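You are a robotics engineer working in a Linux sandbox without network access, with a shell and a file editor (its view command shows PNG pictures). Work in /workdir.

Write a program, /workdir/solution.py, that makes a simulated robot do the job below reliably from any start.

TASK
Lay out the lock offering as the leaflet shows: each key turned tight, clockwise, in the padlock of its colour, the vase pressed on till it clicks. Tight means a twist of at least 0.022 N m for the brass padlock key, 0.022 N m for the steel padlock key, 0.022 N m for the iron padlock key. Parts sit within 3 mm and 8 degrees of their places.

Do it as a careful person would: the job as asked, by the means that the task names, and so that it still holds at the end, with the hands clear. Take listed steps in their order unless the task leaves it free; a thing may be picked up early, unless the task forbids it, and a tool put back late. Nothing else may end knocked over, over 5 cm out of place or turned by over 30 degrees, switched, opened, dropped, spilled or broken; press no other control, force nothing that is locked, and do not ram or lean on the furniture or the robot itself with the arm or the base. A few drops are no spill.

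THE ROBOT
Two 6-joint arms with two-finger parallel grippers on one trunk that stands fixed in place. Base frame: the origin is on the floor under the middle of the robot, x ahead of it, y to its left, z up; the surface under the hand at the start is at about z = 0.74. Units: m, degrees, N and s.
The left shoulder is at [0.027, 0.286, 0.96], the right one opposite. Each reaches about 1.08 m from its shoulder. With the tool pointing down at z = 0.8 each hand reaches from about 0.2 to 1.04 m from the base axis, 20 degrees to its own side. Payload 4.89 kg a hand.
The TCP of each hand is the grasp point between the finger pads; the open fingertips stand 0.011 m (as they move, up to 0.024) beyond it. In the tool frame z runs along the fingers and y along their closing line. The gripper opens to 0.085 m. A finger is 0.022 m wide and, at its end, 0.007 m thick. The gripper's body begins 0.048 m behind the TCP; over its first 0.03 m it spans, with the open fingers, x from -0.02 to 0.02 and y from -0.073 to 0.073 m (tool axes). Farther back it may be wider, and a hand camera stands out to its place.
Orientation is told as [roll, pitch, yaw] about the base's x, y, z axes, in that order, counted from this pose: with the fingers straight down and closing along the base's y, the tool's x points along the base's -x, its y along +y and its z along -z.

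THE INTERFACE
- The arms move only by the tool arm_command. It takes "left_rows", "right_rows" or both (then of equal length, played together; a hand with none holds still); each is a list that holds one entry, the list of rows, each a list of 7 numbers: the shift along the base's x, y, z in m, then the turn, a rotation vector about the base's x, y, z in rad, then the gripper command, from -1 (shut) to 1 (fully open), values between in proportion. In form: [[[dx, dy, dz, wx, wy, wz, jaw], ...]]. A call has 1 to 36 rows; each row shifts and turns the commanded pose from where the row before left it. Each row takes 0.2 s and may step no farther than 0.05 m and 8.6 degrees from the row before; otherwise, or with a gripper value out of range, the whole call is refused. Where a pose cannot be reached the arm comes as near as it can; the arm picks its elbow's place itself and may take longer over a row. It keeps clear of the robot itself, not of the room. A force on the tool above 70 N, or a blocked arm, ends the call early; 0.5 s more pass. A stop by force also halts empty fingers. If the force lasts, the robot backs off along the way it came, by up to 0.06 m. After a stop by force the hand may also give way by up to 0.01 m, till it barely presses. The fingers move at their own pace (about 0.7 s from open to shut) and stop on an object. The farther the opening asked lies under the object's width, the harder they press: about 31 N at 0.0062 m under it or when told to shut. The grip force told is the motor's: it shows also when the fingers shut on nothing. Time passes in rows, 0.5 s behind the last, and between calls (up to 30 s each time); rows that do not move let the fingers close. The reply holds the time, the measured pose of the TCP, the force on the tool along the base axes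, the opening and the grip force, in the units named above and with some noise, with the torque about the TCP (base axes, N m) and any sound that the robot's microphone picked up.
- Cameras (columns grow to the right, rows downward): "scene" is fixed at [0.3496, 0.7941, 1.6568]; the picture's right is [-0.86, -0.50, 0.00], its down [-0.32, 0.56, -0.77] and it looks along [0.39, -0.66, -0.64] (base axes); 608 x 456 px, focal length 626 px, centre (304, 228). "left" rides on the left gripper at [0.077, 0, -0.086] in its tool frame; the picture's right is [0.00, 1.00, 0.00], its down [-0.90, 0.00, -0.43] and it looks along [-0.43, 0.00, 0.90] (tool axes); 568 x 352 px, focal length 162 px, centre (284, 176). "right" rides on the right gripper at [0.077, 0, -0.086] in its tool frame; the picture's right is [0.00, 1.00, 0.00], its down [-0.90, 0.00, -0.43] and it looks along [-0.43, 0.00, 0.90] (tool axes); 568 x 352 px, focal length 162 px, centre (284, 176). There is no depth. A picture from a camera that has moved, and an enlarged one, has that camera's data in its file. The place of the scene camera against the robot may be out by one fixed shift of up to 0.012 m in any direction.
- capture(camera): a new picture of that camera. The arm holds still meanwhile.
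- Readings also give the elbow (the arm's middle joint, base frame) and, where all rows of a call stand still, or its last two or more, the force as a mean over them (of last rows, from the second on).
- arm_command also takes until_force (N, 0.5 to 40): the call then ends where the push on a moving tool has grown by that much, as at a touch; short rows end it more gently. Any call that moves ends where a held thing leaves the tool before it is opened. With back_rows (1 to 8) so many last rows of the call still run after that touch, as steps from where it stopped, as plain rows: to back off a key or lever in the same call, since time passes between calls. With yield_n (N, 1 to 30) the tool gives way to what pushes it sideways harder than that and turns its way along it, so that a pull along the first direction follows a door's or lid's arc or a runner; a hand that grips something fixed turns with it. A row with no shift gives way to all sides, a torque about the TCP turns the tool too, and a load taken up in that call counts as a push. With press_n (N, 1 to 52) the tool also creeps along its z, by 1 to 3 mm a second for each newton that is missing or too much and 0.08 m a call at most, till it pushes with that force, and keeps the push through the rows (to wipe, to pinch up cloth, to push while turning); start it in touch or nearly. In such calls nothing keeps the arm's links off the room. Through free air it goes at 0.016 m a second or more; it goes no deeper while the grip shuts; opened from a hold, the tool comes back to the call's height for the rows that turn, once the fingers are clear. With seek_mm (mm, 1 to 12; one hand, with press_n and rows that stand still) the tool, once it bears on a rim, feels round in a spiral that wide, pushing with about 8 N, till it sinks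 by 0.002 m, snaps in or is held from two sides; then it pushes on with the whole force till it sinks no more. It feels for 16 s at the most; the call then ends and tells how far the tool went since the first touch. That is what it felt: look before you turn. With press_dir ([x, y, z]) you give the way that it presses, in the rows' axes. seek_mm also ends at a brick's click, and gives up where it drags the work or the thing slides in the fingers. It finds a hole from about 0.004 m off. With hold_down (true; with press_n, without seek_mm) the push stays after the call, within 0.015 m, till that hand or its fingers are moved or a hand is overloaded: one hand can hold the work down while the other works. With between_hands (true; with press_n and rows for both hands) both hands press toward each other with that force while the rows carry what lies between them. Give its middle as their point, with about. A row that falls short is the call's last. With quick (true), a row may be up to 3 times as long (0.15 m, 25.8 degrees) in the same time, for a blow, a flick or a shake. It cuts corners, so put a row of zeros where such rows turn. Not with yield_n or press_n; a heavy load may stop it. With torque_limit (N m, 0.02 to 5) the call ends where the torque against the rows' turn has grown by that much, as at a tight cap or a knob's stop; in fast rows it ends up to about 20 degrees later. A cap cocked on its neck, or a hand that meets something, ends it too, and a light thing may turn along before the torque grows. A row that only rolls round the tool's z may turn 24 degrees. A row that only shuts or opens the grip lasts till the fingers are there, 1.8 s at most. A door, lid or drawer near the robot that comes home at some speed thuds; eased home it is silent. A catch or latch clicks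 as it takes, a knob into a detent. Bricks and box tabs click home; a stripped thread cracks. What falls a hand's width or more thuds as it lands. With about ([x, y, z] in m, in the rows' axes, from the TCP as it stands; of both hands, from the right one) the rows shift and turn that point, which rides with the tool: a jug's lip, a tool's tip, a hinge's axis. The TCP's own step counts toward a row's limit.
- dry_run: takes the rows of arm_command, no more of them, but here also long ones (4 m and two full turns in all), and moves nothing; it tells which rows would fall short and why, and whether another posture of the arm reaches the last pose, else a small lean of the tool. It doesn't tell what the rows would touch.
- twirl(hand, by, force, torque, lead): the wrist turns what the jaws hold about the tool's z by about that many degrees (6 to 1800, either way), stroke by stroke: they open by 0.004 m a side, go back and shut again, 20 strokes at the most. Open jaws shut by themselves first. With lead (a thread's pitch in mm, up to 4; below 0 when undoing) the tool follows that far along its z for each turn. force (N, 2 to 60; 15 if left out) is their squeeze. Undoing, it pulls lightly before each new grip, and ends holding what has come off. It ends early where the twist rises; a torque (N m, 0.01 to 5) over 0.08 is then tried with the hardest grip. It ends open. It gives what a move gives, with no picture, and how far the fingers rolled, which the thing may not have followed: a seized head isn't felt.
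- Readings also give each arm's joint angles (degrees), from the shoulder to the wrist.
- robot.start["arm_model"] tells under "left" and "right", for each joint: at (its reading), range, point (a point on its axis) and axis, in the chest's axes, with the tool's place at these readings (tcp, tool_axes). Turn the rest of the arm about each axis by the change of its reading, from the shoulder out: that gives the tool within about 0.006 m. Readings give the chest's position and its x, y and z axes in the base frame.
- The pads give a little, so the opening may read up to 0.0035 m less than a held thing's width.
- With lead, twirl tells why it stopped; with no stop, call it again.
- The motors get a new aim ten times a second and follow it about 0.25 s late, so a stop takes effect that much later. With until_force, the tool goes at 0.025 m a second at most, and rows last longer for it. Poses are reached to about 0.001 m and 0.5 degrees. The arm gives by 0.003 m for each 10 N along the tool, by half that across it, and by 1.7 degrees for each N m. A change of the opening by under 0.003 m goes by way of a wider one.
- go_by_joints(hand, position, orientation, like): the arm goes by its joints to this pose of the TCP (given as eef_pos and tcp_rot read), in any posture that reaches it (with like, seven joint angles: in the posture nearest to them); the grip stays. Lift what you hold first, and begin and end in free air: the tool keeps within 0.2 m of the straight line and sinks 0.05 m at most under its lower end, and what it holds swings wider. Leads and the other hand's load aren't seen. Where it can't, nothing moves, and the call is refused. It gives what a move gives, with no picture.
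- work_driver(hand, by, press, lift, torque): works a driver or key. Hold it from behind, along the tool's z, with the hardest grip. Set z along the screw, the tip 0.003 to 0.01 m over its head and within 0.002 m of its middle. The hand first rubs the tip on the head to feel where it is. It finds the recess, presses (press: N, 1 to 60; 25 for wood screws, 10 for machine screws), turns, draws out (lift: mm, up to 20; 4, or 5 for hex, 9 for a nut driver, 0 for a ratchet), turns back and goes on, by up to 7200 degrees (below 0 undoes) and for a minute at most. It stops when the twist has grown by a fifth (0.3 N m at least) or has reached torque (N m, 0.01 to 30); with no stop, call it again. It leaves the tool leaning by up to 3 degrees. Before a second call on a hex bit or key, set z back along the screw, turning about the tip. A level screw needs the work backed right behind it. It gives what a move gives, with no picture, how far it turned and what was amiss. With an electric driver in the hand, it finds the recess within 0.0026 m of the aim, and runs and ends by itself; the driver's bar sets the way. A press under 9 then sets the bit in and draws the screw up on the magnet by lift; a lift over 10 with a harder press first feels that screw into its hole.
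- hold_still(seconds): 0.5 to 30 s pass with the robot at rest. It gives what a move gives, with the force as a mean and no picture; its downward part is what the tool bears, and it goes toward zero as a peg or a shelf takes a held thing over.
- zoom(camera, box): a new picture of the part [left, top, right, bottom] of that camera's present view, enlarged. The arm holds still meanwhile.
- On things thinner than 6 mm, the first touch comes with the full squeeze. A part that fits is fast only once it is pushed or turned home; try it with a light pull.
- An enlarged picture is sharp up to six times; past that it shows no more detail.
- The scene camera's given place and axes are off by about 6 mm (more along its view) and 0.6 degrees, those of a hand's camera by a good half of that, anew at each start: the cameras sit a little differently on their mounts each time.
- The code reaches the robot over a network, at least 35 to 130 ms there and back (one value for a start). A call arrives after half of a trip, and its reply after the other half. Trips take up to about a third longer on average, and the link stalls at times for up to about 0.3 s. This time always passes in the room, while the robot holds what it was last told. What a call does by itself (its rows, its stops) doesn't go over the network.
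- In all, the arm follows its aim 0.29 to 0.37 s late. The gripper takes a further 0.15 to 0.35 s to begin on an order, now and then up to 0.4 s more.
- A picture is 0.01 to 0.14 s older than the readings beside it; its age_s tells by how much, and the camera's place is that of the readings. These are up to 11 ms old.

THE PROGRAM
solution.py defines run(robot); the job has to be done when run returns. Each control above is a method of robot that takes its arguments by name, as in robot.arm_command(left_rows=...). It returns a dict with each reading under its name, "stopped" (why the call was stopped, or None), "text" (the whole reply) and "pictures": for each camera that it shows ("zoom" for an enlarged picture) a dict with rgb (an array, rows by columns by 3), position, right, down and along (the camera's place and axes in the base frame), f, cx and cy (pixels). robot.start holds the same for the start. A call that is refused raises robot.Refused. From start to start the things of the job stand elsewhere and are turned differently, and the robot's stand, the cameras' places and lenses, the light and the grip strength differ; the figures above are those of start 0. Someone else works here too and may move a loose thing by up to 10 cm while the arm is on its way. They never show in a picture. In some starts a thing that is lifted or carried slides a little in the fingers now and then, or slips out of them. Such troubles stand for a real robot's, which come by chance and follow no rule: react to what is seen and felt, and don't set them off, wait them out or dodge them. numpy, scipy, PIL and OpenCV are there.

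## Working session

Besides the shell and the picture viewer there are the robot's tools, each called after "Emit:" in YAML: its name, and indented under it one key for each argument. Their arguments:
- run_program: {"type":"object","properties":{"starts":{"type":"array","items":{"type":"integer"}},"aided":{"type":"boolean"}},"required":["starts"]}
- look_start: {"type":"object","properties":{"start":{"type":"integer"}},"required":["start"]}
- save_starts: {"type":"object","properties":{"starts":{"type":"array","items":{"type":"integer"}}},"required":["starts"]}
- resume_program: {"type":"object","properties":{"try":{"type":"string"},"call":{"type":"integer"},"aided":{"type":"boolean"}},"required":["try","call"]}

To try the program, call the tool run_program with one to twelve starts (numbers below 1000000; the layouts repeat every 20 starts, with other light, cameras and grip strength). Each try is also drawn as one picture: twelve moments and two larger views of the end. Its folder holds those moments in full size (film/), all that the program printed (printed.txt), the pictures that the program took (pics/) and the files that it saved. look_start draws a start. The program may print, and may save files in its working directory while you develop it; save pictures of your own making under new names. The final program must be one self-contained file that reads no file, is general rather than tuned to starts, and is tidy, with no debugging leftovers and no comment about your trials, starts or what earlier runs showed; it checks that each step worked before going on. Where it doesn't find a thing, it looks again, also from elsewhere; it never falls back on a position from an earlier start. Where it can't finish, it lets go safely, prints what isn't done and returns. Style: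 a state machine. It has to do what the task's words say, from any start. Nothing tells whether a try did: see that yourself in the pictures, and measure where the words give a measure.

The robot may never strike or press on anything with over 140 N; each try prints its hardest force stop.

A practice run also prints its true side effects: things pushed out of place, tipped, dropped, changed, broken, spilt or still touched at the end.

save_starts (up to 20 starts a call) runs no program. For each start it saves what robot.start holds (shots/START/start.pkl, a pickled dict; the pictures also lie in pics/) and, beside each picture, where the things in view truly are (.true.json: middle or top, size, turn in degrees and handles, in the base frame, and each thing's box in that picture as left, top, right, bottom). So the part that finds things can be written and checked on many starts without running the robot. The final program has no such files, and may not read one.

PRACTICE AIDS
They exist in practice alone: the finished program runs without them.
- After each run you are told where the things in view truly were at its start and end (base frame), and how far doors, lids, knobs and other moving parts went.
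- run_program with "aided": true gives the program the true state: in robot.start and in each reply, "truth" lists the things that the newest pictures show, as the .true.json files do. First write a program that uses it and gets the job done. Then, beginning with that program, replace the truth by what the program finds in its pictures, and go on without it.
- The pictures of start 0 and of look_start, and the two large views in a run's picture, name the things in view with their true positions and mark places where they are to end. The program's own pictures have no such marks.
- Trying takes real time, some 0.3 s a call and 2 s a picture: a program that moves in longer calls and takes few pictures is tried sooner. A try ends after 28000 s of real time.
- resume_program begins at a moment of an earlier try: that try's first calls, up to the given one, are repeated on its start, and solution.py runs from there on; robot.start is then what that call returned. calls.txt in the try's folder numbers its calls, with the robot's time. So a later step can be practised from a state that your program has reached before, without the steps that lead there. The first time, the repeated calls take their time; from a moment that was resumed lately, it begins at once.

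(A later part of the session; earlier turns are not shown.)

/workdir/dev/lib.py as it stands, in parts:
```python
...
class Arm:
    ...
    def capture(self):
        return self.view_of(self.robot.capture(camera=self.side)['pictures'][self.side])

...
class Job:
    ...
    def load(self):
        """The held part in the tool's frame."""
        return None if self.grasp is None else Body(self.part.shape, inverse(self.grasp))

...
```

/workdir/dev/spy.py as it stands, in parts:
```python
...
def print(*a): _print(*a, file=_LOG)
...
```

```bash
cd /workdir; cat src/f_plan.py; cat src/e_world.py
```

```text
# --------------------------------------------------------------------------- planning

HOVER = 70.0        # the height over a place from which the hand goes straight down
LEAST_ROOM = 1.2    # the smallest gap that the hand leaves to anything
MOST_LEAN = 68.0


@dataclass(frozen=True)
class Hold:
    """A way to take a shape between the pads: the height of the gripped place on its axis, how far
    the fingertips reach beyond that, its width there, and the opening to come and go with."""
    height: float
    depth: float
    width: float
    opening: float
    cost: float = 0.0
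    aside: float = 0.0          # of the gripped place from the pads' middle line
    pitch: float = 0.0          # the tool's lean from the axis that shows the shape best
    spins: tuple = (0,)         # the closing directions that differ on the shape


ALL_ROUND = tuple(range(0, 360, 15))
KEY_BY_FACES = Hold(BOW_HEIGHT, 9, 4, 15, cost=1.0)
KEY_BY_RIM = Hold(BOW_HEIGHT, 7, 24.6, 31.5, pitch=15, spins=(90,))
HOLDS = {
    PADLOCK: [Hold(12, 5, 40, 49, spins=ALL_ROUND), Hold(14.5, 4, 40, 48, 0.8, spins=ALL_ROUND)],
    KEY: [KEY_BY_RIM, KEY_BY_FACES],
    CUP: [Hold(23, 12, 29.6, 38), Hold(23, 7, 29.6, 38, 0.4), Hold(23, 4, 29.6, 37, 1.0),
          Hold(23, 5, 29.6, 37, 1.5, 5), Hold(23, 5, 29.6, 37, 1.5, -5)],
    VASE: [Hold(23, 8, 21, 30), Hold(23, 4, 21, 30, 0.8),
           Hold(23, 4, 21, 30, 1.2, 5), Hold(23, 4, 21, 30, 1.2, -5)],
    ROSE: [Hold(43, 12, 35.6, 48, pitch=15), Hold(42, 6, 35.6, 47, 0.6, pitch=15),
           Hold(38, 4, 35.6, 47, 1.5)],
}


@dataclass
class Place:
    """Where a part may be put: a seat in the frame of a base, or on the table if there is none.
    Coming down, the part meets the base at entry above the seat."""
    seat: np.ndarray
    base: Body = None
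    entry: float = 0.0

    @property
    def pose(self):
        return self.base.pose @ self.seat if self.base else self.seat


@dataclass
class Plan:
    """An arm, a hold, the tool's pose in the part's frame, and where the part is to go."""
    cost: float
    side: str
    hold: Hold
    grasp: np.ndarray
    place: Place = None
    swing: float = 0.0


def room(world, points, radii, obstacles):
    """The least gap, up to 15, from each row of balls to the table and the obstacles."""
    radii = np.broadcast_to(radii, points.shape[:-1])
    gaps = points[..., 2] - world.table - radii
    rows, columns = np.indices(gaps.shape).reshape(2, -1)
    points, radii = points.reshape(-1, 3), radii.ravel()
    for body in obstacles:
        skin = body.skin
        near = np.arange(len(points))
        for axis in (2, 1, 0):
            low, high = skin[:, axis].min() - 15, skin[:, axis].max() + 15
            near = near[(points[near, axis] + radii[near] > low) & (points[near, axis] - radii[near] < high)]
        if len(near):
            at = rows[near], columns[near]
            gaps[at] = np.minimum(gaps[at], body.distance(points[near]) - radii[near])
    return gaps.min(axis=-1).clip(None, 15)


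def arm_balls(side, tools, opening, load=None):
    """The hand, the wrist and a body held in the tool frame, as balls for each tool pose."""
    balls = hand_balls(round(opening))
    if load:
        balls = np.vstack([balls, np.insert(load.skin[::3], 3, 1.0, axis=1)])
    points = np.einsum('nij,mj->nmi', tools[:, :3, :3], balls[:, :3]) + tools[:, None, :3, 3]
    return np.concatenate([points, posture(side, tools)[3]], axis=1), np.r_[balls[:, 3], 62, 62, 62]


def lowest(side, tools, opening, load=None):
    points, radii = arm_balls(side, tools, opening, load)
    return np.min(points[..., 2] - radii, axis=1)


@lru_cache(maxsize=None)
def grasps_of(shape, hold):
    """Tool poses in the shape's frame, in rows of those that are alike to it, and each row's cost."""
    kinds = list(itertools.product(np.arange(-180, 180, 7.5), hold.spins))
    reach = shift(hold.aside, 0, hold.depth - fingertip(hold.width))
    grasps = np.array([shift(z=hold.height) @ tool_turn(spin, pitch) @ reach for pitch, spin in kinds])
    costs = np.array([hold.cost + min(abs(pitch - hold.pitch), 20) / 15 for pitch, _ in kinds])
    return like_turns(shape) @ grasps[:, None], costs


@lru_cache(maxsize=None)
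def like_turns(shape):
    return np.array([turn(Z, 360 * k / shape.symmetry) for k in range(shape.symmetry)])


def grasp_costs(world, side, part, pose, grasps, hold):
    """What each grasp of the part at a pose costs; infinite if the hand cannot come and go so."""
    tools = pose @ grasps.reshape(-1, 4, 4)
    lean = angle_between(tools[:, :3, 2], -Z)
    spare = np.minimum(reserve(side, tools), reserve(side, shift(z=HOVER) @ tools))
    gaps = np.where((lean < MOST_LEAN) & (spare > 6), 15.0, -np.inf)
    others = world.bodies(part)
    stages = [(0, hold.width, others)] + [(lift, hold.opening, [*others, Body(part.shape, pose)])
                                          for lift in (0, 8, 20, 40, HOVER)]
    for lift, opening, obstacles in stages:
        clear = gaps > LEAST_ROOM
        if clear.any():
            balls = arm_balls(side, shift(z=lift) @ tools[clear], opening)
            gaps[clear] = np.minimum(gaps[clear], room(world, *balls, obstacles))
    costs = (lean / 30) ** 2 + ((30 - spare).clip(0) / 24) ** 2 + (3.2 - gaps).clip(0)
    return np.where(gaps > LEAST_ROOM, costs, np.inf).reshape(grasps.shape[:-2])


def cheapest(plans):
    return min((plan for plan in plans if np.isfinite(plan.cost)), key=lambda plan: plan.cost, default=None)


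def plan_transfer(world, part, places, sides=SIDES):
    """The best way to take the part from where it is to one of the places, or None."""
    plans = []
    for side, hold in itertools.product(sides, HOLDS[part.shape]):
        grasps, costs = grasps_of(part.shape, hold)
        taking = grasp_costs(world, side, part, part.pose, grasps, hold)
        usable = np.isfinite(taking.min(axis=1))
        grasps, costs, taking = grasps[usable], costs[usable], taking[usable]
        for place in places if usable.any() else ():
            leaving = grasp_costs(world, side, part, place.pose, grasps, hold)
            totals = costs + taking.min(axis=1) + leaving.min(axis=1)
            row = np.argmin(totals)
            plans.append(Plan(totals[row], side, hold, grasps[row, np.argmin(taking[row])], place))
    return cheapest(plans)


def plan_release(world, part, plan, grasp, places):
    """The best place, and the best of the like turns, to put down a part that is held by grasp."""
    grasps = like_turns(part.shape) @ grasp
    plans = []
    for place in places:
        costs = grasp_costs(world, plan.side, part, place.pose, grasps, plan.hold)
        costs += [np.linalg.norm(rotation_between(part.pose @ grasp, place.pose @ other)) / 300
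                  for other in grasps]
        plans.append(Plan(costs.min(), plan.side, plan.hold, grasps[np.argmin(costs)], place))
    return cheapest(plans)


def plan_stroke(world, key, wanted, active):
    """The grasp with which the key is best turned clockwise, by as much of wanted as can be."""
    plans = []
    for side, hold in itertools.product(SIDES, HOLDS[KEY]):
        grasps = grasps_of(KEY, hold)[0].reshape(-1, 4, 4)
        grasps = grasps[angle_between(grasps[:, :3, 2], -Z) < 40]
        worst = np.zeros(len(grasps))
        for swing in np.linspace(0, wanted, int(wanted / 9) + 2):
            worst = np.maximum(worst, grasp_costs(world, side, key, key.pose @ turn(Z, -swing), grasps, hold))
            grasps, worst = grasps[np.isfinite(worst)], worst[np.isfinite(worst)]
            if not len(grasps):
                break
            if swing == wanted or 20 < swing < wanted - 45:
                cost = worst.min() + 2.5 * (hold is KEY_BY_RIM) + 0.3 * (side != active)
                cost += (swing < wanted) * (1 + 3 * (1 - swing / wanted))
                plans.append(Plan(cost, side, hold, grasps[np.argmin(worst)], swing=swing))
    return cheapest(plans)


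def free_spots(world, part):
    """Level points with room all round that both arms reach well, best first and well apart."""
    x, y = np.meshgrid(np.arange(430, 800, 15.0), np.arange(-330, 331, 15.0))
    points = np.c_[x.ravel(), y.ravel(), np.zeros(x.size)]
    points[:, 2] = world.ground(points)
    points = points[(np.abs(world.board_inset(points)) > 50) & world.on_table(points)]
    free = np.min([np.linalg.norm(points[:, None, :2] - body.middle[:2], axis=-1)[:, 0] - 25
                   for body in world.parts if body is not part]
                  + [world.dish_distance(points) - DISH_RADIUS, world.leaflet.distance(points)]
                  + [solid.distance(carry(inverse(world.board.pose), points)) for solid in BOARD.solids[1:]],
                  axis=0)
    scores = free.clip(None, 110) - 0.15 * np.linalg.norm(points[:, :2] - (560, 0), axis=1)
    found = []
    for index in np.argsort(-scores):
        if free[index] > 45 and all(np.linalg.norm(points[index] - other) > 120 for other in found):
            found.append(points[index])
    return found[:3]


def rest_places(shape, spot, lying):
    """Ways to leave a shape at a spot on the table: upright, or lying on its side."""
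    tilt = min(shape.rests, key=lambda rest: abs(rest - 90)) if lying else 0
    count = 12 if lying or shape.symmetry < 24 else 1
    return [Place(shift(*spot) @ pose) for pose in resting_turns(shape, tilt, count)]


def free_slots(world, key):
    places = [Place(slot, world.board, 14) for slot in RACK_SLOTS]
    return [place for place in places
            if all(gap_between(place.pose, other.pose) > 20 for other in world.parts if other is not key)]


def plan_rest(world, part):
    """A move to a free spot that makes the part easier to place: stood up there if that can be
    done, else laid there so that it can be stood up next."""
    if part.shape is KEY:
        return plan_transfer(world, part, free_slots(world, part))
    spots = free_spots(world, part)
    for spot in spots:
        plan = plan_transfer(world, part, rest_places(part.shape, spot, False))
        if plan:
            return plan
    for spot in spots:
        upright, start = rest_places(part.shape, spot, False)[::3], part.pose
        handy = []
        for place in rest_places(part.shape, spot, True):
            part.pose = place.pose
            handy += [place] if plan_transfer(world, part, upright) else []
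        part.pose = start
        plan = plan_transfer(world, part, handy)
        if plan:
            return plan
    return None


def route(world, arm, target, opening, load=None, but=()):
    """Poses that take the hand to a target over and round everything, or None."""
    obstacles = world.bodies(*but)
    ends = np.array([arm.pose, target])
    needed = min(12, room(world, *arm_balls(arm.side, ends, opening, load), obstacles).min() - 2)
    floor = min(world.table + 58, lowest(arm.side, ends, opening, load).min() - 2)
    for height, back in itertools.product((0, 170, 230, 310), (0, 60, 160)):
        corners = [shift(-back, 0, max(0, world.table + height - end[2, 3])) @ end for end in ends]
        stops = [arm.pose, *corners, target]
        way = [pose for a, b in zip(stops, stops[1:]) if not np.allclose(a, b)
               for pose in [a, *straight_way(arm.side, a, b, 30 if load else 42)]][1:] or [target]
        poses = np.array(way)
        if (reserve(arm.side, poses).min() > min(0, reserve(arm.side, ends).min() - 1)
                and lowest(arm.side, poses, opening, load).min() > floor
                and room(world, *arm_balls(arm.side, poses, opening, load), obstacles).min() > needed):
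            return way
    return None


def viewpoints(world, side, point, distance, wish, earlier=(), but=()):
    """Tool poses from which the camera sees a point between the open fingers, best first: near the
    wished yaw (from the arm's heading) and lean, and from another side than the earlier views."""
    yaws, leans = (grid.ravel() for grid in np.meshgrid(np.arange(-165, 180, 15), np.arange(-30, 41, 10)))
    target = CAMERA_MOUNT[:3, 3] + distance * np.array([-0.342, 0, 0.94])
    poses = np.array([shift(*point) @ tool_turn(yaw, lean) @ shift(*-target) for yaw, lean in zip(yaws, leans)])
    usable = (reserve(side, poses) > 6) & (lowest(side, poses, FULL_OPENING) > world.table + 66)
    usable &= room(world, *arm_balls(side, poses, FULL_OPENING), world.bodies()) > 12
    eyes = (poses @ CAMERA_MOUNT)[:, :3, 3]
    heading = posture(side, shift(*point) @ DOWN)[2]
    costs = np.abs(wrap(yaws - heading - wish[0])) + 2.0 * np.abs(leans - wish[1])
    for view in earlier:
        costs += 6 * (34 - angle_between(eyes - point, view.eye - point)).clip(0)
    sight = point + unit(eyes - point)[:, None] * np.arange(24, 150, 6)[:, None]
    costs += 12 * (12 - room(world, sight, 0.0, world.bodies(*but))).clip(0)
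    return poses[usable][np.argsort(costs[usable])]


# --------------------------------------------------------------------------- the scene

SEEN, SURE = 0.52, 0.72     # shares of a shape's edges that the pictures must bear out


@dataclass(eq=False)
class Part(Body):
    """A loose part: the shades seen on it and the colour they stand for, the body that it has
    been seated on, how far it has been turned there, and whether it is fast."""
    shades: list = field(default_factory=list)
    colour: str = ''
    base: Body = None
    turned: float = 0.0
    fast: bool = False

    @property
    def name(self):
        return f'{self.colour} {self.shape.name}'.strip()

    def note_colour(self, views, others):
        if self.shape.patch is None or (self.shape is CUP and tilt_of(self.pose) > 40):
            return
        points = carry(self.pose, self.shape.patch)
        for view in views:
            shown = points[view.shows(points, [self, *others])]
            if len(shown) >= 6:
                self.shades.append(np.median(view.colours(shown), axis=0))


class World:
    """What the robot knows of the table."""

    def __init__(self):
        self.table = TABLE_LEVEL
        self.board = self.dish = self.leaflet = self.wall = None
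        self.parts = []

    def bodies(self, *but):
        fixed = [body for body in (self.board, self.dish, self.leaflet, self.wall) if body]
        return [body for body in fixed + self.parts if body not in but]

    def all_of(self, shape):
        return [part for part in self.parts if part.shape is shape]

    def find(self, shape, colour=''):
        return next((part for part in self.all_of(shape) if part.colour == colour), None)

    def riders(self, body):
        """The parts seated on a body, and those seated on them."""
        seated = [part for part in self.parts if body and part.base is body]
        return seated + [rider for part in seated for rider in self.riders(part)]

    def move(self, body, pose):
        for rider in self.riders(body):
            rider.pose = pose @ inverse(body.pose) @ rider.pose
        body.pose = pose

    def remove(self, part):
        gone = [part, *self.riders(part)]
        self.parts = [other for other in self.parts if other not in gone]

    def name_colours(self, shape, colours):
        """Share out the colours that no seated part has, by the shades seen."""
        parts = [part for part in self.all_of(shape) if not part.base]
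        free = [c for c in colours if not any(p.base and p.colour == c for p in self.all_of(shape))]
        costs = [[np.median([colour_cost(colour, shade) for shade in part.shades] or [0])
                  for colour in free] for part in parts]
        for row, column in zip(*linear_sum_assignment(np.reshape(costs, (len(parts), len(free))))):
            parts[row].colour = free[column]

    def board_inset(self, point):
        """How far inside the board's edge a point lies."""
        return np.min(BOARD_HALF - np.abs(carry(inverse(self.board.pose), point)[..., :2]), axis=-1)

    def dish_distance(self, point):
        return np.linalg.norm((point - self.dish.pose[:3, 3])[..., :2], axis=-1)

    def ground(self, points):
        """The height of the dish, the board or the table under points."""
        radius = self.dish_distance(points)
        in_dish = self.dish.pose[2, 3] + DISH_FLOOR + (radius - DISH_FLOOR_RADIUS).clip(0)
        return np.where(radius < DISH_RADIUS - 4, in_dish,
                        self.table + BOARD_HEIGHT * (self.board_inset(points) > 0))

    def gap_under(self, body):
        skin = body.skin
        return np.min(skin[:, 2] - self.ground(skin))

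    def on_table(self, point):
        return np.all(np.abs(carry(inverse(self.board.pose), point)[..., :2]) < (365, 560), axis=-1)


def blue_patch(view, level):
    """Points round the largest patch of blue felt in a view."""
    red, green, blue = np.moveaxis(cv2.GaussianBlur(view.rgb, (0, 0), 1.0), -1, 0)
    mask = ((blue > 1.25 * red + 6) & (blue > 1.08 * green)).astype(np.uint8)
    outlines, _ = cv2.findContours(cv2.morphologyEx(mask, cv2.MORPH_OPEN, np.ones((3, 3))),
                                   cv2.RETR_EXTERNAL, cv2.CHAIN_APPROX_NONE)
    patches = [view.on_level(outline[:, 0], level)[:, :2].astype(np.float32) for outline in outlines]
    patches = [patch for patch in patches if np.ptp(patch, axis=0).max() < 700 and patch[:, 0].min() > 250]
    return max(patches, key=cv2.contourArea, default=np.zeros((0, 2), np.float32))


def find_board(views, table):
    points = np.vstack([blue_patch(view, table + BOARD_HEIGHT) for view in views])
    if len(points) < 50:
        return None
    middle, sides, angle = cv2.minAreaRect(points)
    angle += 90 * (sides[0] > sides[1])
    guesses = [Body(BOARD, shift(*middle, table) @ turn(Z, angle + flip)) for flip in (0, 180)]
    board, score = best_fit(guesses, views, LEVEL, tolerances=(10, 6, 3, 2, 1))
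    return board if score > 0.33 else None


def find_leaflet(views, board):
    """The place where paper lies within the leaflet's lower edges and the table beyond them."""
    across, up = np.linspace(-195, 195, 9), np.linspace(10, 70, 3)
    sheet = LEAFLET.solids[0].frame
    inner = carry(sheet, [(0, y, 7) for y in across] + [(0, s * 202, z) for s in (-1, 1) for z in up])
    outer = np.array([(-9, y, 0) for y in across] + [(0, s * 222, 0) for s in (-1, 1) for _ in up], float)
    poses = np.array([shift(x, y) @ board.pose @ turn(Z, angle - 180 * round(yaw_of(board.pose) / 180))
                      for x in range(100, 300, 7) for y in range(-200, 201, 10)
                      for angle in range(-9, 10, 3)])
    scores = np.zeros(len(poses))
    for view in views:
        paper = (view.rgb.min(axis=-1) / (view.rgb.max(axis=-1) + 15)).astype(np.float32)
        paper[view.cover([(view.tool, solid) for solid in view.screens[0].shape.solids], 2)] = np.nan
        paper[[0, -1]], paper[:, [0, -1]] = np.nan, np.nan
        a, b = (sample(paper, view.project(np.einsum('nij,mj->nmi', poses[:, :3, :3], points)
                                           + poses[:, None, :3, 3])) for points in (inner, outer))
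        scores += np.nansum(a - b, axis=1)
    return fit(Body(LEAFLET, poses[np.argmax(scores)]), views, LEVEL, tolerances=(6, 3, 2))


def dish_turn(dish, view, others=()):
    """Of the dish's three like turns, the one in which its discs have their colours."""
    def agreement(pose):
        points = np.array([(pose @ seat_frame(colour))[:3, 3] for colour in SEATS])
        shown = view.shows(points, others)
        return -sum(colour_cost(colour, shade)
                    for colour, shade, seen in zip(SEATS, view.colours(points), shown) if seen)
    return Body(DISH, max((dish.pose @ turn(Z, third) for third in (0, 120, 240)), key=agreement))


def find_dish(view, near, reach):
    rough = scan(view, [Body(DISH, shift(*near) @ turn(Z, angle)) for angle in range(0, 120, 15)],
                 reach, 3.0)[0]
    rough = scan(view, [Body(DISH, rough.pose @ turn(Z, angle)) for angle in range(0, 120, 4)], 15, 1.5)
    dish, score = best_fit(rough[:3], [view], (30, 30, 5, 0.1, 0.1, 30), tolerances=COARSE)
    return dish_turn(dish, view), score


def colour_cost(colour, shade):
    """How badly a seen colour goes with a name."""
    red, green, blue = np.asarray(shade, float) + 4
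    if colour in FILLS:
        return abs(green / red - {'kumkum': 0.28, 'turmeric': 0.58, 'rice': 0.79}[colour]) / 0.14
    yellow = (green - blue) / (green + blue)
    if colour == 'brass':
        return max(0.0, 0.42 - yellow) / 0.12
    light = np.log(green / 100)
    return max(0.0, yellow - 0.12) / 0.12 + max(0.0, 0.4 + (light if colour == 'iron' else -light)) / 0.3


@lru_cache(maxsize=None)
def resting_turns(shape, tilt, count):
    """A shape resting on a level at a tilt, in so many headings, its middle over the origin."""
    pose = turn(X, tilt)
    pose = shift(*-carry(pose, shape.middle)[:2], -carry(pose, shape.skin)[:, 2].min()) @ pose
    return [turn(Z, heading) @ pose for heading in np.arange(count) * 360 / count]


def grounded(world, body, view):
    """The body slid along its line of sight till it rests on what is under it."""
    sight = body.middle - view.eye
    for _ in range(2):
        body = Body(body.shape, shift(*sight * -world.gap_under(body) / sight[2]) @ body.pose)
    return body


def settled(world, body, views, others):
    """The body standing upright on its level, if the views agree with that as well.
    Otherwise a round one is turned about its axis till its x is level."""
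    middle, ground = body.middle, world.ground(body.middle)
    if tilt_of(body.pose) < 14 and abs(body.pose[2, 3] - ground) < 3:
        upright = turn(Z, yaw_of(body.pose))
        upright = shift(*(middle - carry(upright, body.shape.middle))[:2], ground) @ upright
        upright = fit(Body(body.shape, upright), views, STANDING, others)
        if support(upright, views, others, 0.6) > support(body, views, others, 0.6) - 0.15:
            return upright
    if body.shape.symmetry > 2:
        spin = np.degrees(np.arctan2(-body.pose[2, 0], body.pose[2, 1]))
        return Body(body.shape, body.pose @ turn(Z, spin))
    return body


def whole_padlock(body, views, others):
    """The padlock from its round body: which way its shackle lies, and which face has the keyhole."""
    flip = turn_about((0, 0, PADLOCK_HEIGHT / 2), X, 180)
    facing = np.mean([view.eye - body.middle for view in views], axis=0) @ body.pose[:3, 2] > 0
    guesses = [Body(PADLOCK, body.pose @ (IDENTITY if facing else flip) @ turn(Z, angle))
               for angle in range(0, 360, 8)]
    guesses.sort(key=lambda guess: -support(guess, views, others, 0.8))
    padlock, _ = best_fit(guesses[:2], views, RESTING, others)
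    if support(Body(KEYHOLE, padlock.pose), views, others, 0.5) < 0.35:
        return fit(Body(PADLOCK, padlock.pose @ flip), views, RESTING, others)
    return padlock


def plausible(world, body, views, others):
    """Whether the body rests on something, lies in nothing else, and is pink only if a rose."""
    if abs(world.gap_under(body)) > 12 or min(other.distance(body.middle[None])[0] for other in others) < 1:
        return False
    solid = max(body.shape.solids, key=lambda solid: np.prod(solid.high - solid.low))
    pink = np.hstack([view.picture(rose_tints)[view.cover([(body.pose, solid)], 0), 0] > 30 for view in views])
    return len(pink) > 0 and (pink.mean() > 0.5) == (body.shape is ROSE)


def recognise(world, views, point, shapes, reach=25, but=()):
    """The body, among the shapes, that best explains the views near a point, and its support."""
    others = world.bodies(*but)
    place = shift(*point[:2], world.ground(point))
    found = [(None, 0.0)]
    for shape in shapes:
        rough = PADLOCK_BODY if shape is PADLOCK else shape
        guesses = []
        for view, tilt in itertools.product(views, shape.rests):
            count = 1 if tilt % 180 == 0 else 8 if tilt < 30 else 24
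            bodies = [Body(rough, place @ pose) for pose in resting_turns(rough, tilt, count)]
            guesses += [grounded(world, body, view) for body in scan(view, bodies, reach, 1.0, others)[:3]]
        guesses.sort(key=lambda guess: -support(guess, views, others, 1.2))
        fits = [fit(guess, views, RESTING, others, (1.8, 1.0, 0.5, 0.3)) for guess in guesses[:5]]
        fits = [body for body in fits if plausible(world, body, views, others)]
        if fits:
            body = max(fits, key=lambda body: support(body, views, others))
            body = whole_padlock(body, views, others) if shape is PADLOCK else body
            found.append((body, support(body, views, others)))
            if found[-1][1] > SURE:
                break
    body, score = max(found, key=lambda entry: entry[1])
    return (settled(world, body, views, others), score) if score > SEEN else (None, score)


def spots(world, view, threshold=0.1):
    """Points on the table where the view shows round edges that no known thing explains."""
    felt = BOARD.solids[0]
    size = view.pixel_size(view.on_level(view.size / 2, world.table))
    known = [(body.pose, solid) for body in [*view.screens, *world.bodies()]
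             for solid in body.shape.solids if solid is not felt]
    board = [(world.board.pose, felt)]
    hidden = view.cover(known, int(3 / size) + 2)
    hidden |= view.cover(board, 3) & cv2.dilate(1 - view.cover(board, 0).astype(np.uint8),
                                                np.ones((3, 3)), iterations=int(6 / size) + 2).astype(bool)
    field = view.field()
    tensor = field[..., :3] / field[..., 3:] ** 2
    energy = tensor[..., :1] + tensor[..., 2:]
    tensor = tensor / (energy + 0.035 ** 2 * size) * ~hidden[..., None]
    uu, uv, vv = np.moveaxis(cv2.GaussianBlur(tensor, (0, 0), 13 / size), -1, 0)
    roundness = (uu + vv) / 2 - np.hypot((uu - vv) / 2, uv)
    window = np.ones((2 * int(18 / size) + 1,) * 2)
    rows, columns = np.nonzero((roundness >= cv2.dilate(roundness, window)) & (roundness > threshold))
    points = view.on_level(np.c_[columns, rows], world.table + 20)
    return [(score, point) for score, point in zip(roundness[rows, columns], points) if world.on_table(point)]
```

```bash
cd /workdir; cat dev/spy.py; ls runs | tail -30; grep -n -i "key" runs/020_start3/printed.txt | head -40; grep -n -i "key" runs/020_start7/printed.txt | head -40
```

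```text
# ======== development only
import time as _time, pickle as _pickle, os as _os
_T = {}
_LOG = open('log.txt', 'w', buffering=1)
_print = print
def print(*a): _print(*a, file=_LOG)
_VIEWS = []
def _carried(o, t): return max(o['centre'][2], t['centre'][2]) > .8 and abs(o['centre'][2] - t['centre'][2]) > .003 and np.hypot(*np.subtract(o['centre'], t['centre'])[:2]) < .006
def _note(r):
    for t in (r.get('truth') or []):
        o = _T.get(t['name'])
        if o and not t['name'].endswith(_HELD[0]) and not _carried(o, t) and (np.linalg.norm(np.subtract(o['centre'], t['centre'])) > .006 or abs(o['tilt'] - t['tilt']) > 15):
            print(f"   TRUTH {t['name']} {o['centre']} y{o['yaw']} t{o['tilt']} -> {t['centre']} y{t['yaw']} t{t['tilt']}")
        _T[t['name']] = t
_HELD = ['?']
class _Spy:
    def __init__(s, robot): s.r, s.start, s.Refused, s.n, s.t = robot, robot.start, robot.Refused, 0, 0; _note(robot.start)
    def __getattr__(s, k):
        f = getattr(s.r, k)
        def g(**kw):
            r = f(**kw); s.n += 1; _note(r); s.t = r.get('t', s.t)
            if r.get('stopped') or r.get('heard'):
                side = 'left' if 'left_rows' in kw else 'right'
                print(f"   #{s.n} stop={str(r.get('stopped'))[:75]} heard={r.get('heard')} F={r.get(side+'_contact_force')} M={r.get(side+'_torque')} z={r[side+'_eef_pos'][2]} w={r[side+'_grip_width']}")
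            return r
        return g
def _show(p): return f"({p[0,3]:.1f},{p[1,3]:.1f},{p[2,3]:.1f}) yaw {yaw_of(p):.1f} tilt {tilt_of(p):.1f}"
def _err(b):
    name = b.shape.name
    ts = [t for n, t in _T.items() if name in n and ('key' in n) == (name == 'key')]
    if not ts: return ''
    c = carry(b.pose, {'padlock': (10, 0, 9), 'key': (0, 0, 23.1), 'dish': (0, 0, 20.5)}.get(name, b.shape.middle))
    t = min(ts, key=lambda t: np.linalg.norm(1e3 * np.array(t['centre']) - c))
    return f" err {(c - 1e3 * np.array(t['centre'])).round(1)} [{t['name']} yaw {t['yaw']} tilt {t['tilt']}]"
def _wrap_state(name):
    f = getattr(Job, name)
    def g(self):
        t0 = _time.process_time(); print(f"== {name} #{self.robot.n} t={self.robot.t:.0f} {self.part.name if self.part else ''}")
        _HELD[0] = (self.part.name.replace(' key', ' padlock key') if self.part and (name in ('bring', 'put')) else '?')
        r = f(self); p = self.plan
        if name in ('prepare', 'tighten', 'straighten') and p:
            a = self.part.pose @ p.grasp
            print(f"   plan {p.side} cost {p.cost:.1f} hold {p.hold.height},{p.hold.depth},{p.hold.aside},{p.hold.width} lean {180-tilt_of(a):.0f} swing {p.swing:.0f} to {_show(p.place.pose) if p.place else ''} cpu {_time.process_time()-t0:.1f}")
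        if name in ('search',):
            for b in self.world.parts: print('   ', b.shape.name, _show(b.pose), _err(b), np.round(b.shades).tolist())
        if name in ('verify', 'pick', 'bring') and self.part: print('   ', _show(self.part.pose), _err(self.part), f'w {self.arm.width:.1f}')
        if name in ('calibrate', 'survey'): print('   dish', _show(self.world.dish.pose), _err(self.world.dish), [a.mount_error[:3, 3].round(1) for a in self.arms.values()])
        return r
    setattr(Job, name, g)
for _s in State:
    if _s.name not in ('DONE', 'CHOOSE'): _wrap_state(_s.name.lower())
def _dump(job, views, bodies, tag):
    for v in views:
        im = v.rgb[..., ::-1].clip(0, 255).astype(np.uint8).copy()
        for b in bodies:
            for p in v.outline(b, job.world.bodies(*[q for q in job.world.bodies() if q.shape is b.shape and gap_between(q.pose, b.pose) < 15]))[2]:
                cv2.circle(im, tuple(np.rint(p * 16).astype(int)), 10, (0, 255, 0), -1, cv2.LINE_AA, 4)
        cv2.putText(im, f'{job.robot.n} {tag}', (3, 18), 0, .6, (0, 255, 255), 2)
        _os.makedirs('dbg', exist_ok=True); _VIEWS.append(0); cv2.imwrite(f'dbg/{job.robot.n:04d}_{len(_VIEWS):03d}.jpg', im)
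_track, _track_load, _judge, _inspect = Job.track, Job.track_load, Job.judge, Job.inspect
def _t(self, body, views, *a):
    b = body.pose; r = _track(self, body, views, *a); sc = support(body, views, self.world.bodies(body))
    print(f"   track {body.shape.name} {r} {sc:.2f} d {(body.pose - b)[:3, 3].round(1)} {wrap(yaw_of(body.pose @ inverse(b))):.1f}" + _err(body).split('[' + body.shape.name)[0][:26])
    _event('track', views, _snap(self), body=(body.shape.name, body.pose)); _dump(self, views[-1:], [body], f'track {sc:.2f}'); return r
def _tl(self, view, **k):
    b = self.load.pose; self._across = []; g = self.grasp; snap = _snap(self); _track_load(self, view, **k); vs = [view] + self._across; a = self.load.pose; sc = support(self.part, vs, self.world.bodies(self.part))
    print(f"   load {sc:.2f} d {(a - b)[:3, 3].round(1)} rot {rotation_between(b, a).round(1)}" + _err(self.part))
    _dump(self, vs, [self.part], f'load {sc:.2f}'); _event('load', vs, snap, body=(self.part.shape.name, self.part.pose), expected=self.arm.pose @ inverse(g))
_la = Job.look_across
def _l(self, p): self._across = _la(self, p); return self._across
Job.look_across = _l
_REC = {'views': {}, 'events': []}
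_JOB = []
def _snap(job): return [(b.shape.name, b.pose, getattr(b, 'colour', ''), bool(getattr(b, 'base', None))) for b in job.world.bodies()]
def _event(kind, views, snap, **k): _REC['events'].append(dict(kind=kind, views=[v.call for v in views], world=snap, truth=dict(_T), **k))
_vo = Arm.view_of
def _v(self, picture):
    v = _vo(self, picture); v.call = self.robot.n
    _REC['views'][v.call] = dict(jpg=cv2.imencode('.jpg', picture['rgb'][..., ::-1], [1, 95])[1], f=picture['f'], cx=picture['cx'], cy=picture['cy'], nominal=v.nominal, mount=self.mount_error, width=self.width, side=self.side)
    return v
Arm.view_of = _v
def _i(self, *a, **k):
    self._views = _inspect(self, *a, **k); return self._views
def _j(self):
    sc = support(self.part, self._views, self.world.bodies(self.part)); print(f'   judge {sc:.2f}')
    _dump(self, self._views, [self.part], f'judge {sc:.2f}'); _event('judge', self._views, _snap(self), body=(self.part.shape.name, self.part.pose)); return _judge(self)
Job.track, Job.track_load, Job.judge, Job.inspect = _t, _tl, _j, _i
_rec = recognise
def recognise(world, views, point, *a):
    b, s = _rec(world, views, point, *a); _event('recognise', views, _snap(_JOB[0]), point=point, body=b and (b.shape.name, b.pose), shapes=[x.name for x in a[0]]); print(f"   recognise {np.round(point)} {b.shape.name if b else None} {s:.2f}"); return b, s
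def run(robot):
    t0 = _time.process_time(); spy = _Spy(robot)
    _JOB.append(Job(spy))
    try: _JOB[0].run()
    finally:
        print(f'calls {spy.n} t {spy.t:.0f} cpu {_time.process_time()-t0:.0f}')
        spy.capture(camera='scene'); _REC['truth'] = _T; _pickle.dump(_REC, open('rec.pkl', 'wb'))
        _print(*[l for l in open('log.txt').read().splitlines() if l.startswith(('Not done', 'The lock', 'calls'))])
016_start6
016_start7
016_start8
017_start5
017_start9
018_start0
018_start1
018_start2
018_start3
018_start4
018_start6
018_start7
018_start8
019_start0
019_start1
019_start10
019_start11
019_start12
019_start13
019_start4
019_start6
020_start14
020_start15
020_start16
020_start17
020_start18
020_start19
020_start2
020_start3
020_start7
```

```bash
cd /workdir; cat dev/ed.py dev/tr.sh
```

```text
def sub(f,a,b):
    f='/workdir/'+f; s=open(f).read(); assert s.count(a)==1,(f,s.count(a),a); open(f,'w').write(s.replace(a,b))
def cut(f,start,end,new):
    """replace from start up to (not including) end"""
    f='/workdir/'+f; s=open(f).read(); assert s.count(start)==1,(f,s.count(start),start); i=s.index(start); j=s.index(end,i+1) if end else len(s); open(f,'w').write(s[:i]+new+s[j:])
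# trouble digest of runs: dev/tr.sh 019
for d in /workdir/runs/$1_start*; do echo "--- ${d##*/} $(tail -2 $d/log.txt | tr '\n' ' ')"; grep -E "^[a-z].*, [a-z]+: |^the search|not where|TRUTH|left the tool|== survey #[1-9]|heard=thud|Traceback|Error" $d/log.txt | grep -v "mm off" | cut -c1-${3:-150} | uniq -c | head -${2:-14}; done
```

```bash
cd /workdir; for s in 3 7; do echo "---- $s"; grep -n -A14 "== tighten" runs/020_start$s/log.txt | grep -E "tighten|turned|stop=|plan" | cut -c1-220; done; echo; grep -h -E "turned by" runs/019*/log.txt runs/020*/log.txt | awk '{print $1,$5,$8}' | tr '\n' ';'
```

```text
---- 3
123:== tighten #257 t=459 steel key
125-   #271 stop=stopped in row 20 (left hand): the torque grew by the amount asked; the com heard=None F=[-0.5, -0.3, 0.4] M=[-0.01, -0.03, 0.03] z=0.8216 w=0.0042
126-steel key: turned by 186 degrees, twist 0.030 N m
127-   plan left cost 0.0 hold 34.0,9,0.0,4 lean 0 swing 199 to  cpu 0.9
132-steel key: 0.8 mm off, -0.4 mm up, tilted 1.9, turned 2.2
134-steel padlock: 1.0 mm off, -0.5 mm up, tilted 0.2, turned -6.5
163:== tighten #321 t=584 brass key
165-   #340 stop=stopped in row 3 (right hand): the torque grew by the amount asked; the com heard=None F=[0.8, -1.4, 0.0] M=[0.0, -0.01, -0.01] z=0.8211 w=0.0038
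166-brass key: turned by 171 degrees, twist -0.010 N m
167-   plan right cost 0.4 hold 34.0,9,0.0,4 lean 1 swing 197 to  cpu 0.9
172-brass key: 0.6 mm off, -0.0 mm up, tilted 3.0, turned 7.3
174-brass padlock: 0.8 mm off, -0.6 mm up, tilted 0.9, turned 0.1
177-   plan left cost 0.5 hold 34.0,7,0.0,24.6 lean 16 swing 0 to (658.5,77.3,772.3) yaw -119.6 tilt 0.3 cpu 0.1
195:== tighten #369 t=680 iron key
197-   #385 stop=stopped in row 5 (left hand): the force on the tool changed by as much as w heard=None F=[-0.3, 0.4, 1.3] M=[0.0, -0.01, 0.0] z=0.8212 w=0.004
198-   #387 stop=stopped in row 24 (left hand): the torque grew by the amount asked; the com heard=None F=[-1.9, 0.7, 0.5] M=[0.02, 0.02, 0.0] z=0.8207 w=0.004
199-iron key: turned by 186 degrees, twist 0.000 N m
200-   plan left cost 0.0 hold 34.0,9,0.0,4 lean 0 swing 197 to  cpu 1.0
208-iron key: 0.9 mm off, -0.4 mm up, tilted 3.9, turned -2.1
---- 7
99:== tighten #207 t=378 steel key
101-   #224 stop=stopped in row 17 (left hand): the torque grew by the amount asked; the com heard=None F=[-0.4, 0.1, -0.2] M=[0.0, 0.06, 0.02] z=0.8216 w=0.004
102-steel key: turned by 182 degrees, twist 0.020 N m
103-   plan left cost 0.0 hold 34.0,9,0.0,4 lean 1 swing 199 to  cpu 0.8
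108-steel key: 0.2 mm off, 0.1 mm up, tilted 1.8, turned 4.3
110-steel padlock: 0.4 mm off, -0.5 mm up, tilted 0.4, turned -6.6
138:== tighten #274 t=502 brass key
140-   #286 stop=stopped in row 4 (left hand): the force on the tool changed by as much as w heard=None F=[0.5, 0.8, 1.1] M=[0.06, -0.04, -0.02] z=0.8222 w=0.004
141-brass key: turned by 144 degrees, twist -0.010 N m
142-   plan left cost 1.8 hold 34.0,9,0.0,4 lean 1 swing 144 to  cpu 0.6
147-brass key: 0.5 mm off, 0.5 mm up, tilted 1.7, turned 38.3
149:== tighten #293 t=538 brass key
151-   #309 stop=stopped in row 17 (left hand): the torque grew by the amount asked; the com heard=None F=[0.8, -0.2, 0.0] M=[0.05, -0.02, -0.01] z=0.8226 w=0.0039
152-brass key: turned by 41 degrees, twist -0.010 N m
153-   plan left cost 0.0 hold 34.0,9,0.0,4 lean 2 swing 56 to  cpu 0.3
158-brass key: 0.4 mm off, -0.1 mm up, tilted 1.7, turned 0.2
160-brass padlock: 0.3 mm off, -0.8 mm up, tilted 1.5, turned -3.4
188:== tighten #355 t=643 iron key
190-   #371 stop=stopped in row 5 (left hand): the force on the tool changed by as much as w heard=None F=[0.7, 0.0, 0.1] M=[0.05, -0.01, 0.02] z=0.822 w=0.0039
191-   #373 stop=stopped in row 21 (left hand): the torque grew by the amount asked; the com heard=None F=[1.1, -0.9, 0.5] M=[-0.02, -0.01, 0.01] z=0.8216 w=0.0039
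192-iron key: turned by 184 degrees, twist 0.010 N m
193-   plan left cost 0.0 hold 34.0,9,0.0,4 lean 1 swing 198 to  cpu 0.9
198-iron key: 0.5 mm off, -0.2 mm up, tilted 3.1, turned 1.1
200-iron padlock: 1.0 mm off, -0.7 mm up, tilted 0.7, turned -4.9

steel 189 0.050;brass 43 0.010;brass 35 0.020;brass 109 0.070;iron 188 0.030;steel 187 0.060;brass 181 -0.010;iron 182 0.040;steel 186 0.000;brass 188 0.040;iron 186 0.090;steel 186 0.020;brass 188 0.100;iron 173 -0.010;iron 12 0.010;steel 186 0.070;brass 185 0.000;iron 186 0.100;steel 187 0.080;brass 143 0.010;brass 40 0.000;iron 188 0.070;steel 186 0.030;brass 147 0.020;brass 37 0.020;iron 173 0.010;iron 14 0.000;steel 186 0.010;brass 77 0.020;brass 106 0.060;iron 187 0.030;steel 187 0.020;brass 189 0.000;iron 194 -0.050;steel 187 0.060;brass 187 0.070;iron 188 0.040;steel 188 0.080;brass 187 0.040;iron 187 -0.010;steel 172 0.020;steel 16 0.050;brass 148 0.010;brass 39 0.070;iron 182 0.010;steel 186 0.030;brass 186 0.030;iron 183 -0.020;steel 187 -0.040;brass 182 0.010;iron 188 0.050;steel 189 0.100;brass 181 0.100;iron 197 0.060;steel 186 0.030;brass 171 -0.010;iron 186 0.000;steel 182 0.020;brass 144 -0.010;brass 41 -0.010;iron 184 0.010;
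```

```bash
cd /workdir; ls runs/020_start3; cat runs/020_start3/printed.txt | tail -30; python3 - <<'E'
import pickle,glob
for f in sorted(glob.glob('runs/019*/rec.pkl')+glob.glob('runs/020*/rec.pkl')):
    T=pickle.load(open(f,'rb'))['truth']
    o=[]
    for c in ('brass','steel','iron'):
        p=T.get(f'{c} padlock'); k=T.get(f'{c} padlock key')
        if p and k: o.append(f"{(k['yaw']-p['yaw']+90)%180-90:6.1f}")
    print(f, o)
print(T['brass padlock key'])
E
```

```text
calls.txt
dbg
film
film.png
log.txt
pics
printed.txt
rec.pkl
solution.py
The lock offering is laid out. calls 681 t 1257 cpu 51
runs/019_start0/rec.pkl ['   1.0', '  -1.0', '   0.0']
runs/019_start1/rec.pkl ['   0.0', '  -1.0', '   0.0']
runs/019_start10/rec.pkl ['  -1.0', '   0.0', '   1.0']
runs/019_start11/rec.pkl ['   2.0', '   0.0', '   1.0']
runs/019_start12/rec.pkl ['   0.0', '   0.0', '  -1.0']
runs/019_start13/rec.pkl ['   0.0', '  -1.0', '   0.0']
runs/019_start4/rec.pkl ['   2.0', '  -1.0', '   0.0']
runs/019_start6/rec.pkl ['   1.0', '   0.0', '   0.0']
runs/020_start14/rec.pkl ['  -1.0', '   0.0', '   0.0']
runs/020_start15/rec.pkl ['   0.0', '  -2.0', '   0.0']
runs/020_start16/rec.pkl ['   1.0', '  -1.0', '   1.0']
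runs/020_start17/rec.pkl ['   2.0', '   0.0', '   1.0']
runs/020_start18/rec.pkl ['   1.0', '   1.0', '   0.0']
runs/020_start19/rec.pkl ['   1.0', '   1.0', '   0.0']
runs/020_start2/rec.pkl ['   3.0', '  -1.0', '   1.0']
runs/020_start3/rec.pkl ['   8.0', '   1.0', '  -2.0']
runs/020_start7/rec.pkl ['   1.0', '   4.0', '   0.0']
{'name': 'brass padlock key', 'centre': [0.826, 0.125, 0.795], 'size': [0.025, 0.008, 0.046], 'yaw': 178.0, 'tilt': 0, 'foot_top_z': [0.772, 0.819]}
```

```bash
cd /workdir; cat > solution.py <<'E'
import numpy as np
def run(robot):
    def still(n):
        r = robot.arm_command(left_rows=[[[0]*6+[-1]]*n]); return r
    r = still(6); print(r['text'])
    r = robot.hold_still(seconds=3); print(r['text'])
    for n in (1, 10):
        print(n, [still(n)['left_torque'][2] for _ in range(10)])
    print('hold', [robot.hold_still(seconds=2)['left_torque'][2] for _ in range(10)])
    for k in range(10):
        r = robot.arm_command(left_rows=[[[0,0,0,0,0,-np.radians(0.8),-1],[0]*6+[-1]]])
        m = [still(1)['left_torque'][2] for _ in range(8)]
        t = {x['name']: x['yaw'] for x in robot.capture(camera='scene')['truth'] if 'steel' in x['name'] or 'dish' in x['name']}
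        print(k, r['left_tcp_rot'], r['left_torque'][2], round(float(np.mean(m)), 3), round(float(np.std(m)), 3), t)
        if np.mean(m) > 0.11: break
    print('later', [robot.hold_still(seconds=2)['left_torque'][2] for _ in range(10)])
    robot.arm_command(left_rows=[[[0]*6+[-0.6]]])
    print('open', [still(1)['left_torque'][2] for _ in range(0)], [robot.hold_still(seconds=.5)['left_torque'][2] for _ in range(10)])
    print({x['name']: x['yaw'] for x in robot.capture(camera='scene')['truth'] if 'steel' in x['name'] or 'dish' in x['name']})
E
sed -n 220,226p runs/020_start7/calls.txt | cut -c1-200
```

```text
220 399.8 s arm_command
221 401.0 s arm_command
222 402.7 s arm_command
223 410.4 s arm_command
224 414.6 s arm_command
225 416.3 s arm_command
226 418.9 s arm_command
```

Emit:
resume_program:
  try: "020_start7"
  call: 224
  aided: true

```text
start 7: the program ran to its end; ended at 575 s after 124 calls; force stops 0; side effects: none; picture: runs/021_start7/film.png
truly, at the start (base frame, m): copper lock dish middle [0.78, 0.126, 0.769], turned -92.0 degrees; brass padlock middle [0.877, 0.313, 0.758], turned -7.0 degrees; steel padlock middle [0.778, 0.309, 0.758], turned 116.0 degrees; iron padlock middle [0.647, 0.32, 0.756], turned -30.0 degrees; kumkum cup middle [0.744, -0.247, 0.754], turned -75.0 degrees; turmeric cup middle [0.81, -0.06, 0.763], turned 15.0 degrees; rice cup middle [0.597, 0.141, 0.754], turned -45.0 degrees; pink rose middle [0.699, -0.136, 0.775], turned 164.0 degrees; brass padlock key middle [0.866, -0.072, 0.775], turned -92.0 degrees; steel padlock key middle [0.865, -0.117, 0.775], turned -92.0 degrees; iron padlock key middle [0.867, -0.027, 0.775], turned -92.0 degrees; brass bud vase middle [0.817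, -0.212, 0.761], turned 47.0 degrees
truly, at the end (base frame, m): copper lock dish middle [0.78, 0.126, 0.769], turned -92.0 degrees; brass padlock middle [0.837, 0.125, 0.776], turned -2.0 degrees; steel padlock middle [0.754, 0.177, 0.776], turned 112.0 degrees; iron padlock middle [0.75, 0.078, 0.776], turned -122.0 degrees; kumkum cup middle [0.744, -0.247, 0.754], turned -75.0 degrees; turmeric cup middle [0.81, -0.06, 0.763], turned 15.0 degrees; rice cup middle [0.597, 0.141, 0.754], turned -45.0 degrees; pink rose middle [0.699, -0.136, 0.775], turned 164.0 degrees; brass padlock key middle [0.866, -0.072, 0.775], turned -92.0 degrees; steel padlock key middle [0.757, 0.168, 0.795], turned 112.0 degrees; iron padlock key middle [0.868, -0.027, 0.775], turned -92.0 degrees; brass bud vase middle [0.817, -0.212, 0.761], turned 47.0 degrees; blue felt board middle [0.78, 0.126, 0.754], turned -92.0 degrees; lock offering leaflet middle [1.048, 0.107, 0.873], turned -86.0 degrees
, 1.0291]
right_tcp_rot: [-0.1, 0.1, 0.0]
right_contact_force: [0.4, 0.8, 0.2]
right_mean force: [0.07, 0.02, -0.15]
right_torque: [-0.01, 0.01, -0.01]
right_grip_width: 0.0852
right_gripper_force: 0.2
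right_joint angles: [-33.5, -13.3, 0.0, 118.4, 105.1, 90.2, -33.5]
right_elbow: [-0.02, -0.3618, 1.3754]
left joints allow a turn about the tool's z of: [120.0, -230.0]
chest position: [0.0001, 0.0001, 0.9599]
chest axes: [[1.0, 0.0, 0.0], [0.0, 1.0, 0.0], [0.0, 0.0, 1.0]]
t: 420.0
left_eef_pos: [0.7571, 0.1674, 0.8217]
left_tcp_rot: [0.4, 0.0, -63.6]
left_contact_force: [-0.3, -0.2, 0.2]
left_mean force: [-0.15, -0.06, -0.07]
left_torque: [-0.04, 0.0, 0.02]
left_grip_width: 0.0039
left_gripper_force: 16.3
left_joint angles: [9.6, 43.6, 0.0, 77.8, 121.8, 90.2, -54.0]
left_elbow: [0.3477, 0.3646, 1.2683]
right_eef_pos: [0.4509, -0.519, 1.0291]
right_tcp_rot: [-0.1, 0.1, 0.0]
right_contact_force: [1.1, -0.4, 0.2]
right_mean force: [-0.08, 0.07, 0.06]
right_torque: [0.03, 0.0, -0.02]
right_grip_width: 0.0852
right_gripper_force: 0.1
right_joint angles: [-33.5, -13.3, 0.0, 118.4, 105.1, 90.2, -33.5]
right_elbow: [-0.02, -0.3618, 1.3754]
chest position: [0.0001, 0.0001, 0.9599]
chest axes: [[1.0, 0.0, 0.0], [0.0, 1.0, 0.0], [0.0, 0.0, 1.0]]
1 [0.04, -0.03, -0.01, 0.01, 0.0, 0.0, -0.02, 0.01, -0.01, 0.0]
10 [-0.01, 0.0, 0.01, -0.02, 0.0, -0.01, -0.01, 0.03, -0.02, 0.0]
hold [-0.02, 0.01, -0.01, -0.02, -0.01, 0.0, -0.01, 0.03, -0.01, -0.02]
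0 [0.4, 0.0, -64.2] 0.07 0.006 0.02 {'copper lock dish': -92.0, 'steel padlock': 112.0, 'steel padlock key': 116.0}
1 [0.4, 0.0, -65.2] 0.03 0.036 0.028 {'copper lock dish': -92.0, 'steel padlock': 112.0, 'steel padlock key': 115.0}
2 [0.4, -0.1, -65.8] 0.02 0.039 0.012 {'copper lock dish': -92.0, 'steel padlock': 112.0, 'steel padlock key': 115.0}
3 [0.4, -0.1, -66.8] 0.06 0.039 0.021 {'copper lock dish': -92.0, 'steel padlock': 112.0, 'steel padlock key': 114.0}
4 [0.4, -0.1, -67.4] 0.04 0.028 0.025 {'copper lock dish': -92.0, 'steel padlock': 112.0, 'steel padlock key': 113.0}
5 [0.3, -0.1, -68.3] 0.05 0.064 0.017 {'copper lock dish': -92.0, 'steel padlock': 112.0, 'steel padlock key': 112.0}
6 [0.3, -0.2, -69.0] 0.16 0.152 0.02 {'copper lock dish': -92.0, 'steel padlock': 111.0, 'steel padlock key': 112.0}
later [0.16, 0.19, 0.18, 0.16, 0.18, 0.14, 0.18, 0.19, 0.15, 0.14]
open [] [-0.01, 0.01, 0.01, -0.01, -0.01, -0.03, 0.01, -0.01, -0.01, 0.01]
{'copper lock dish': -92.0, 'steel padlock': 112.0, 'steel padlock key': 112.0}
```

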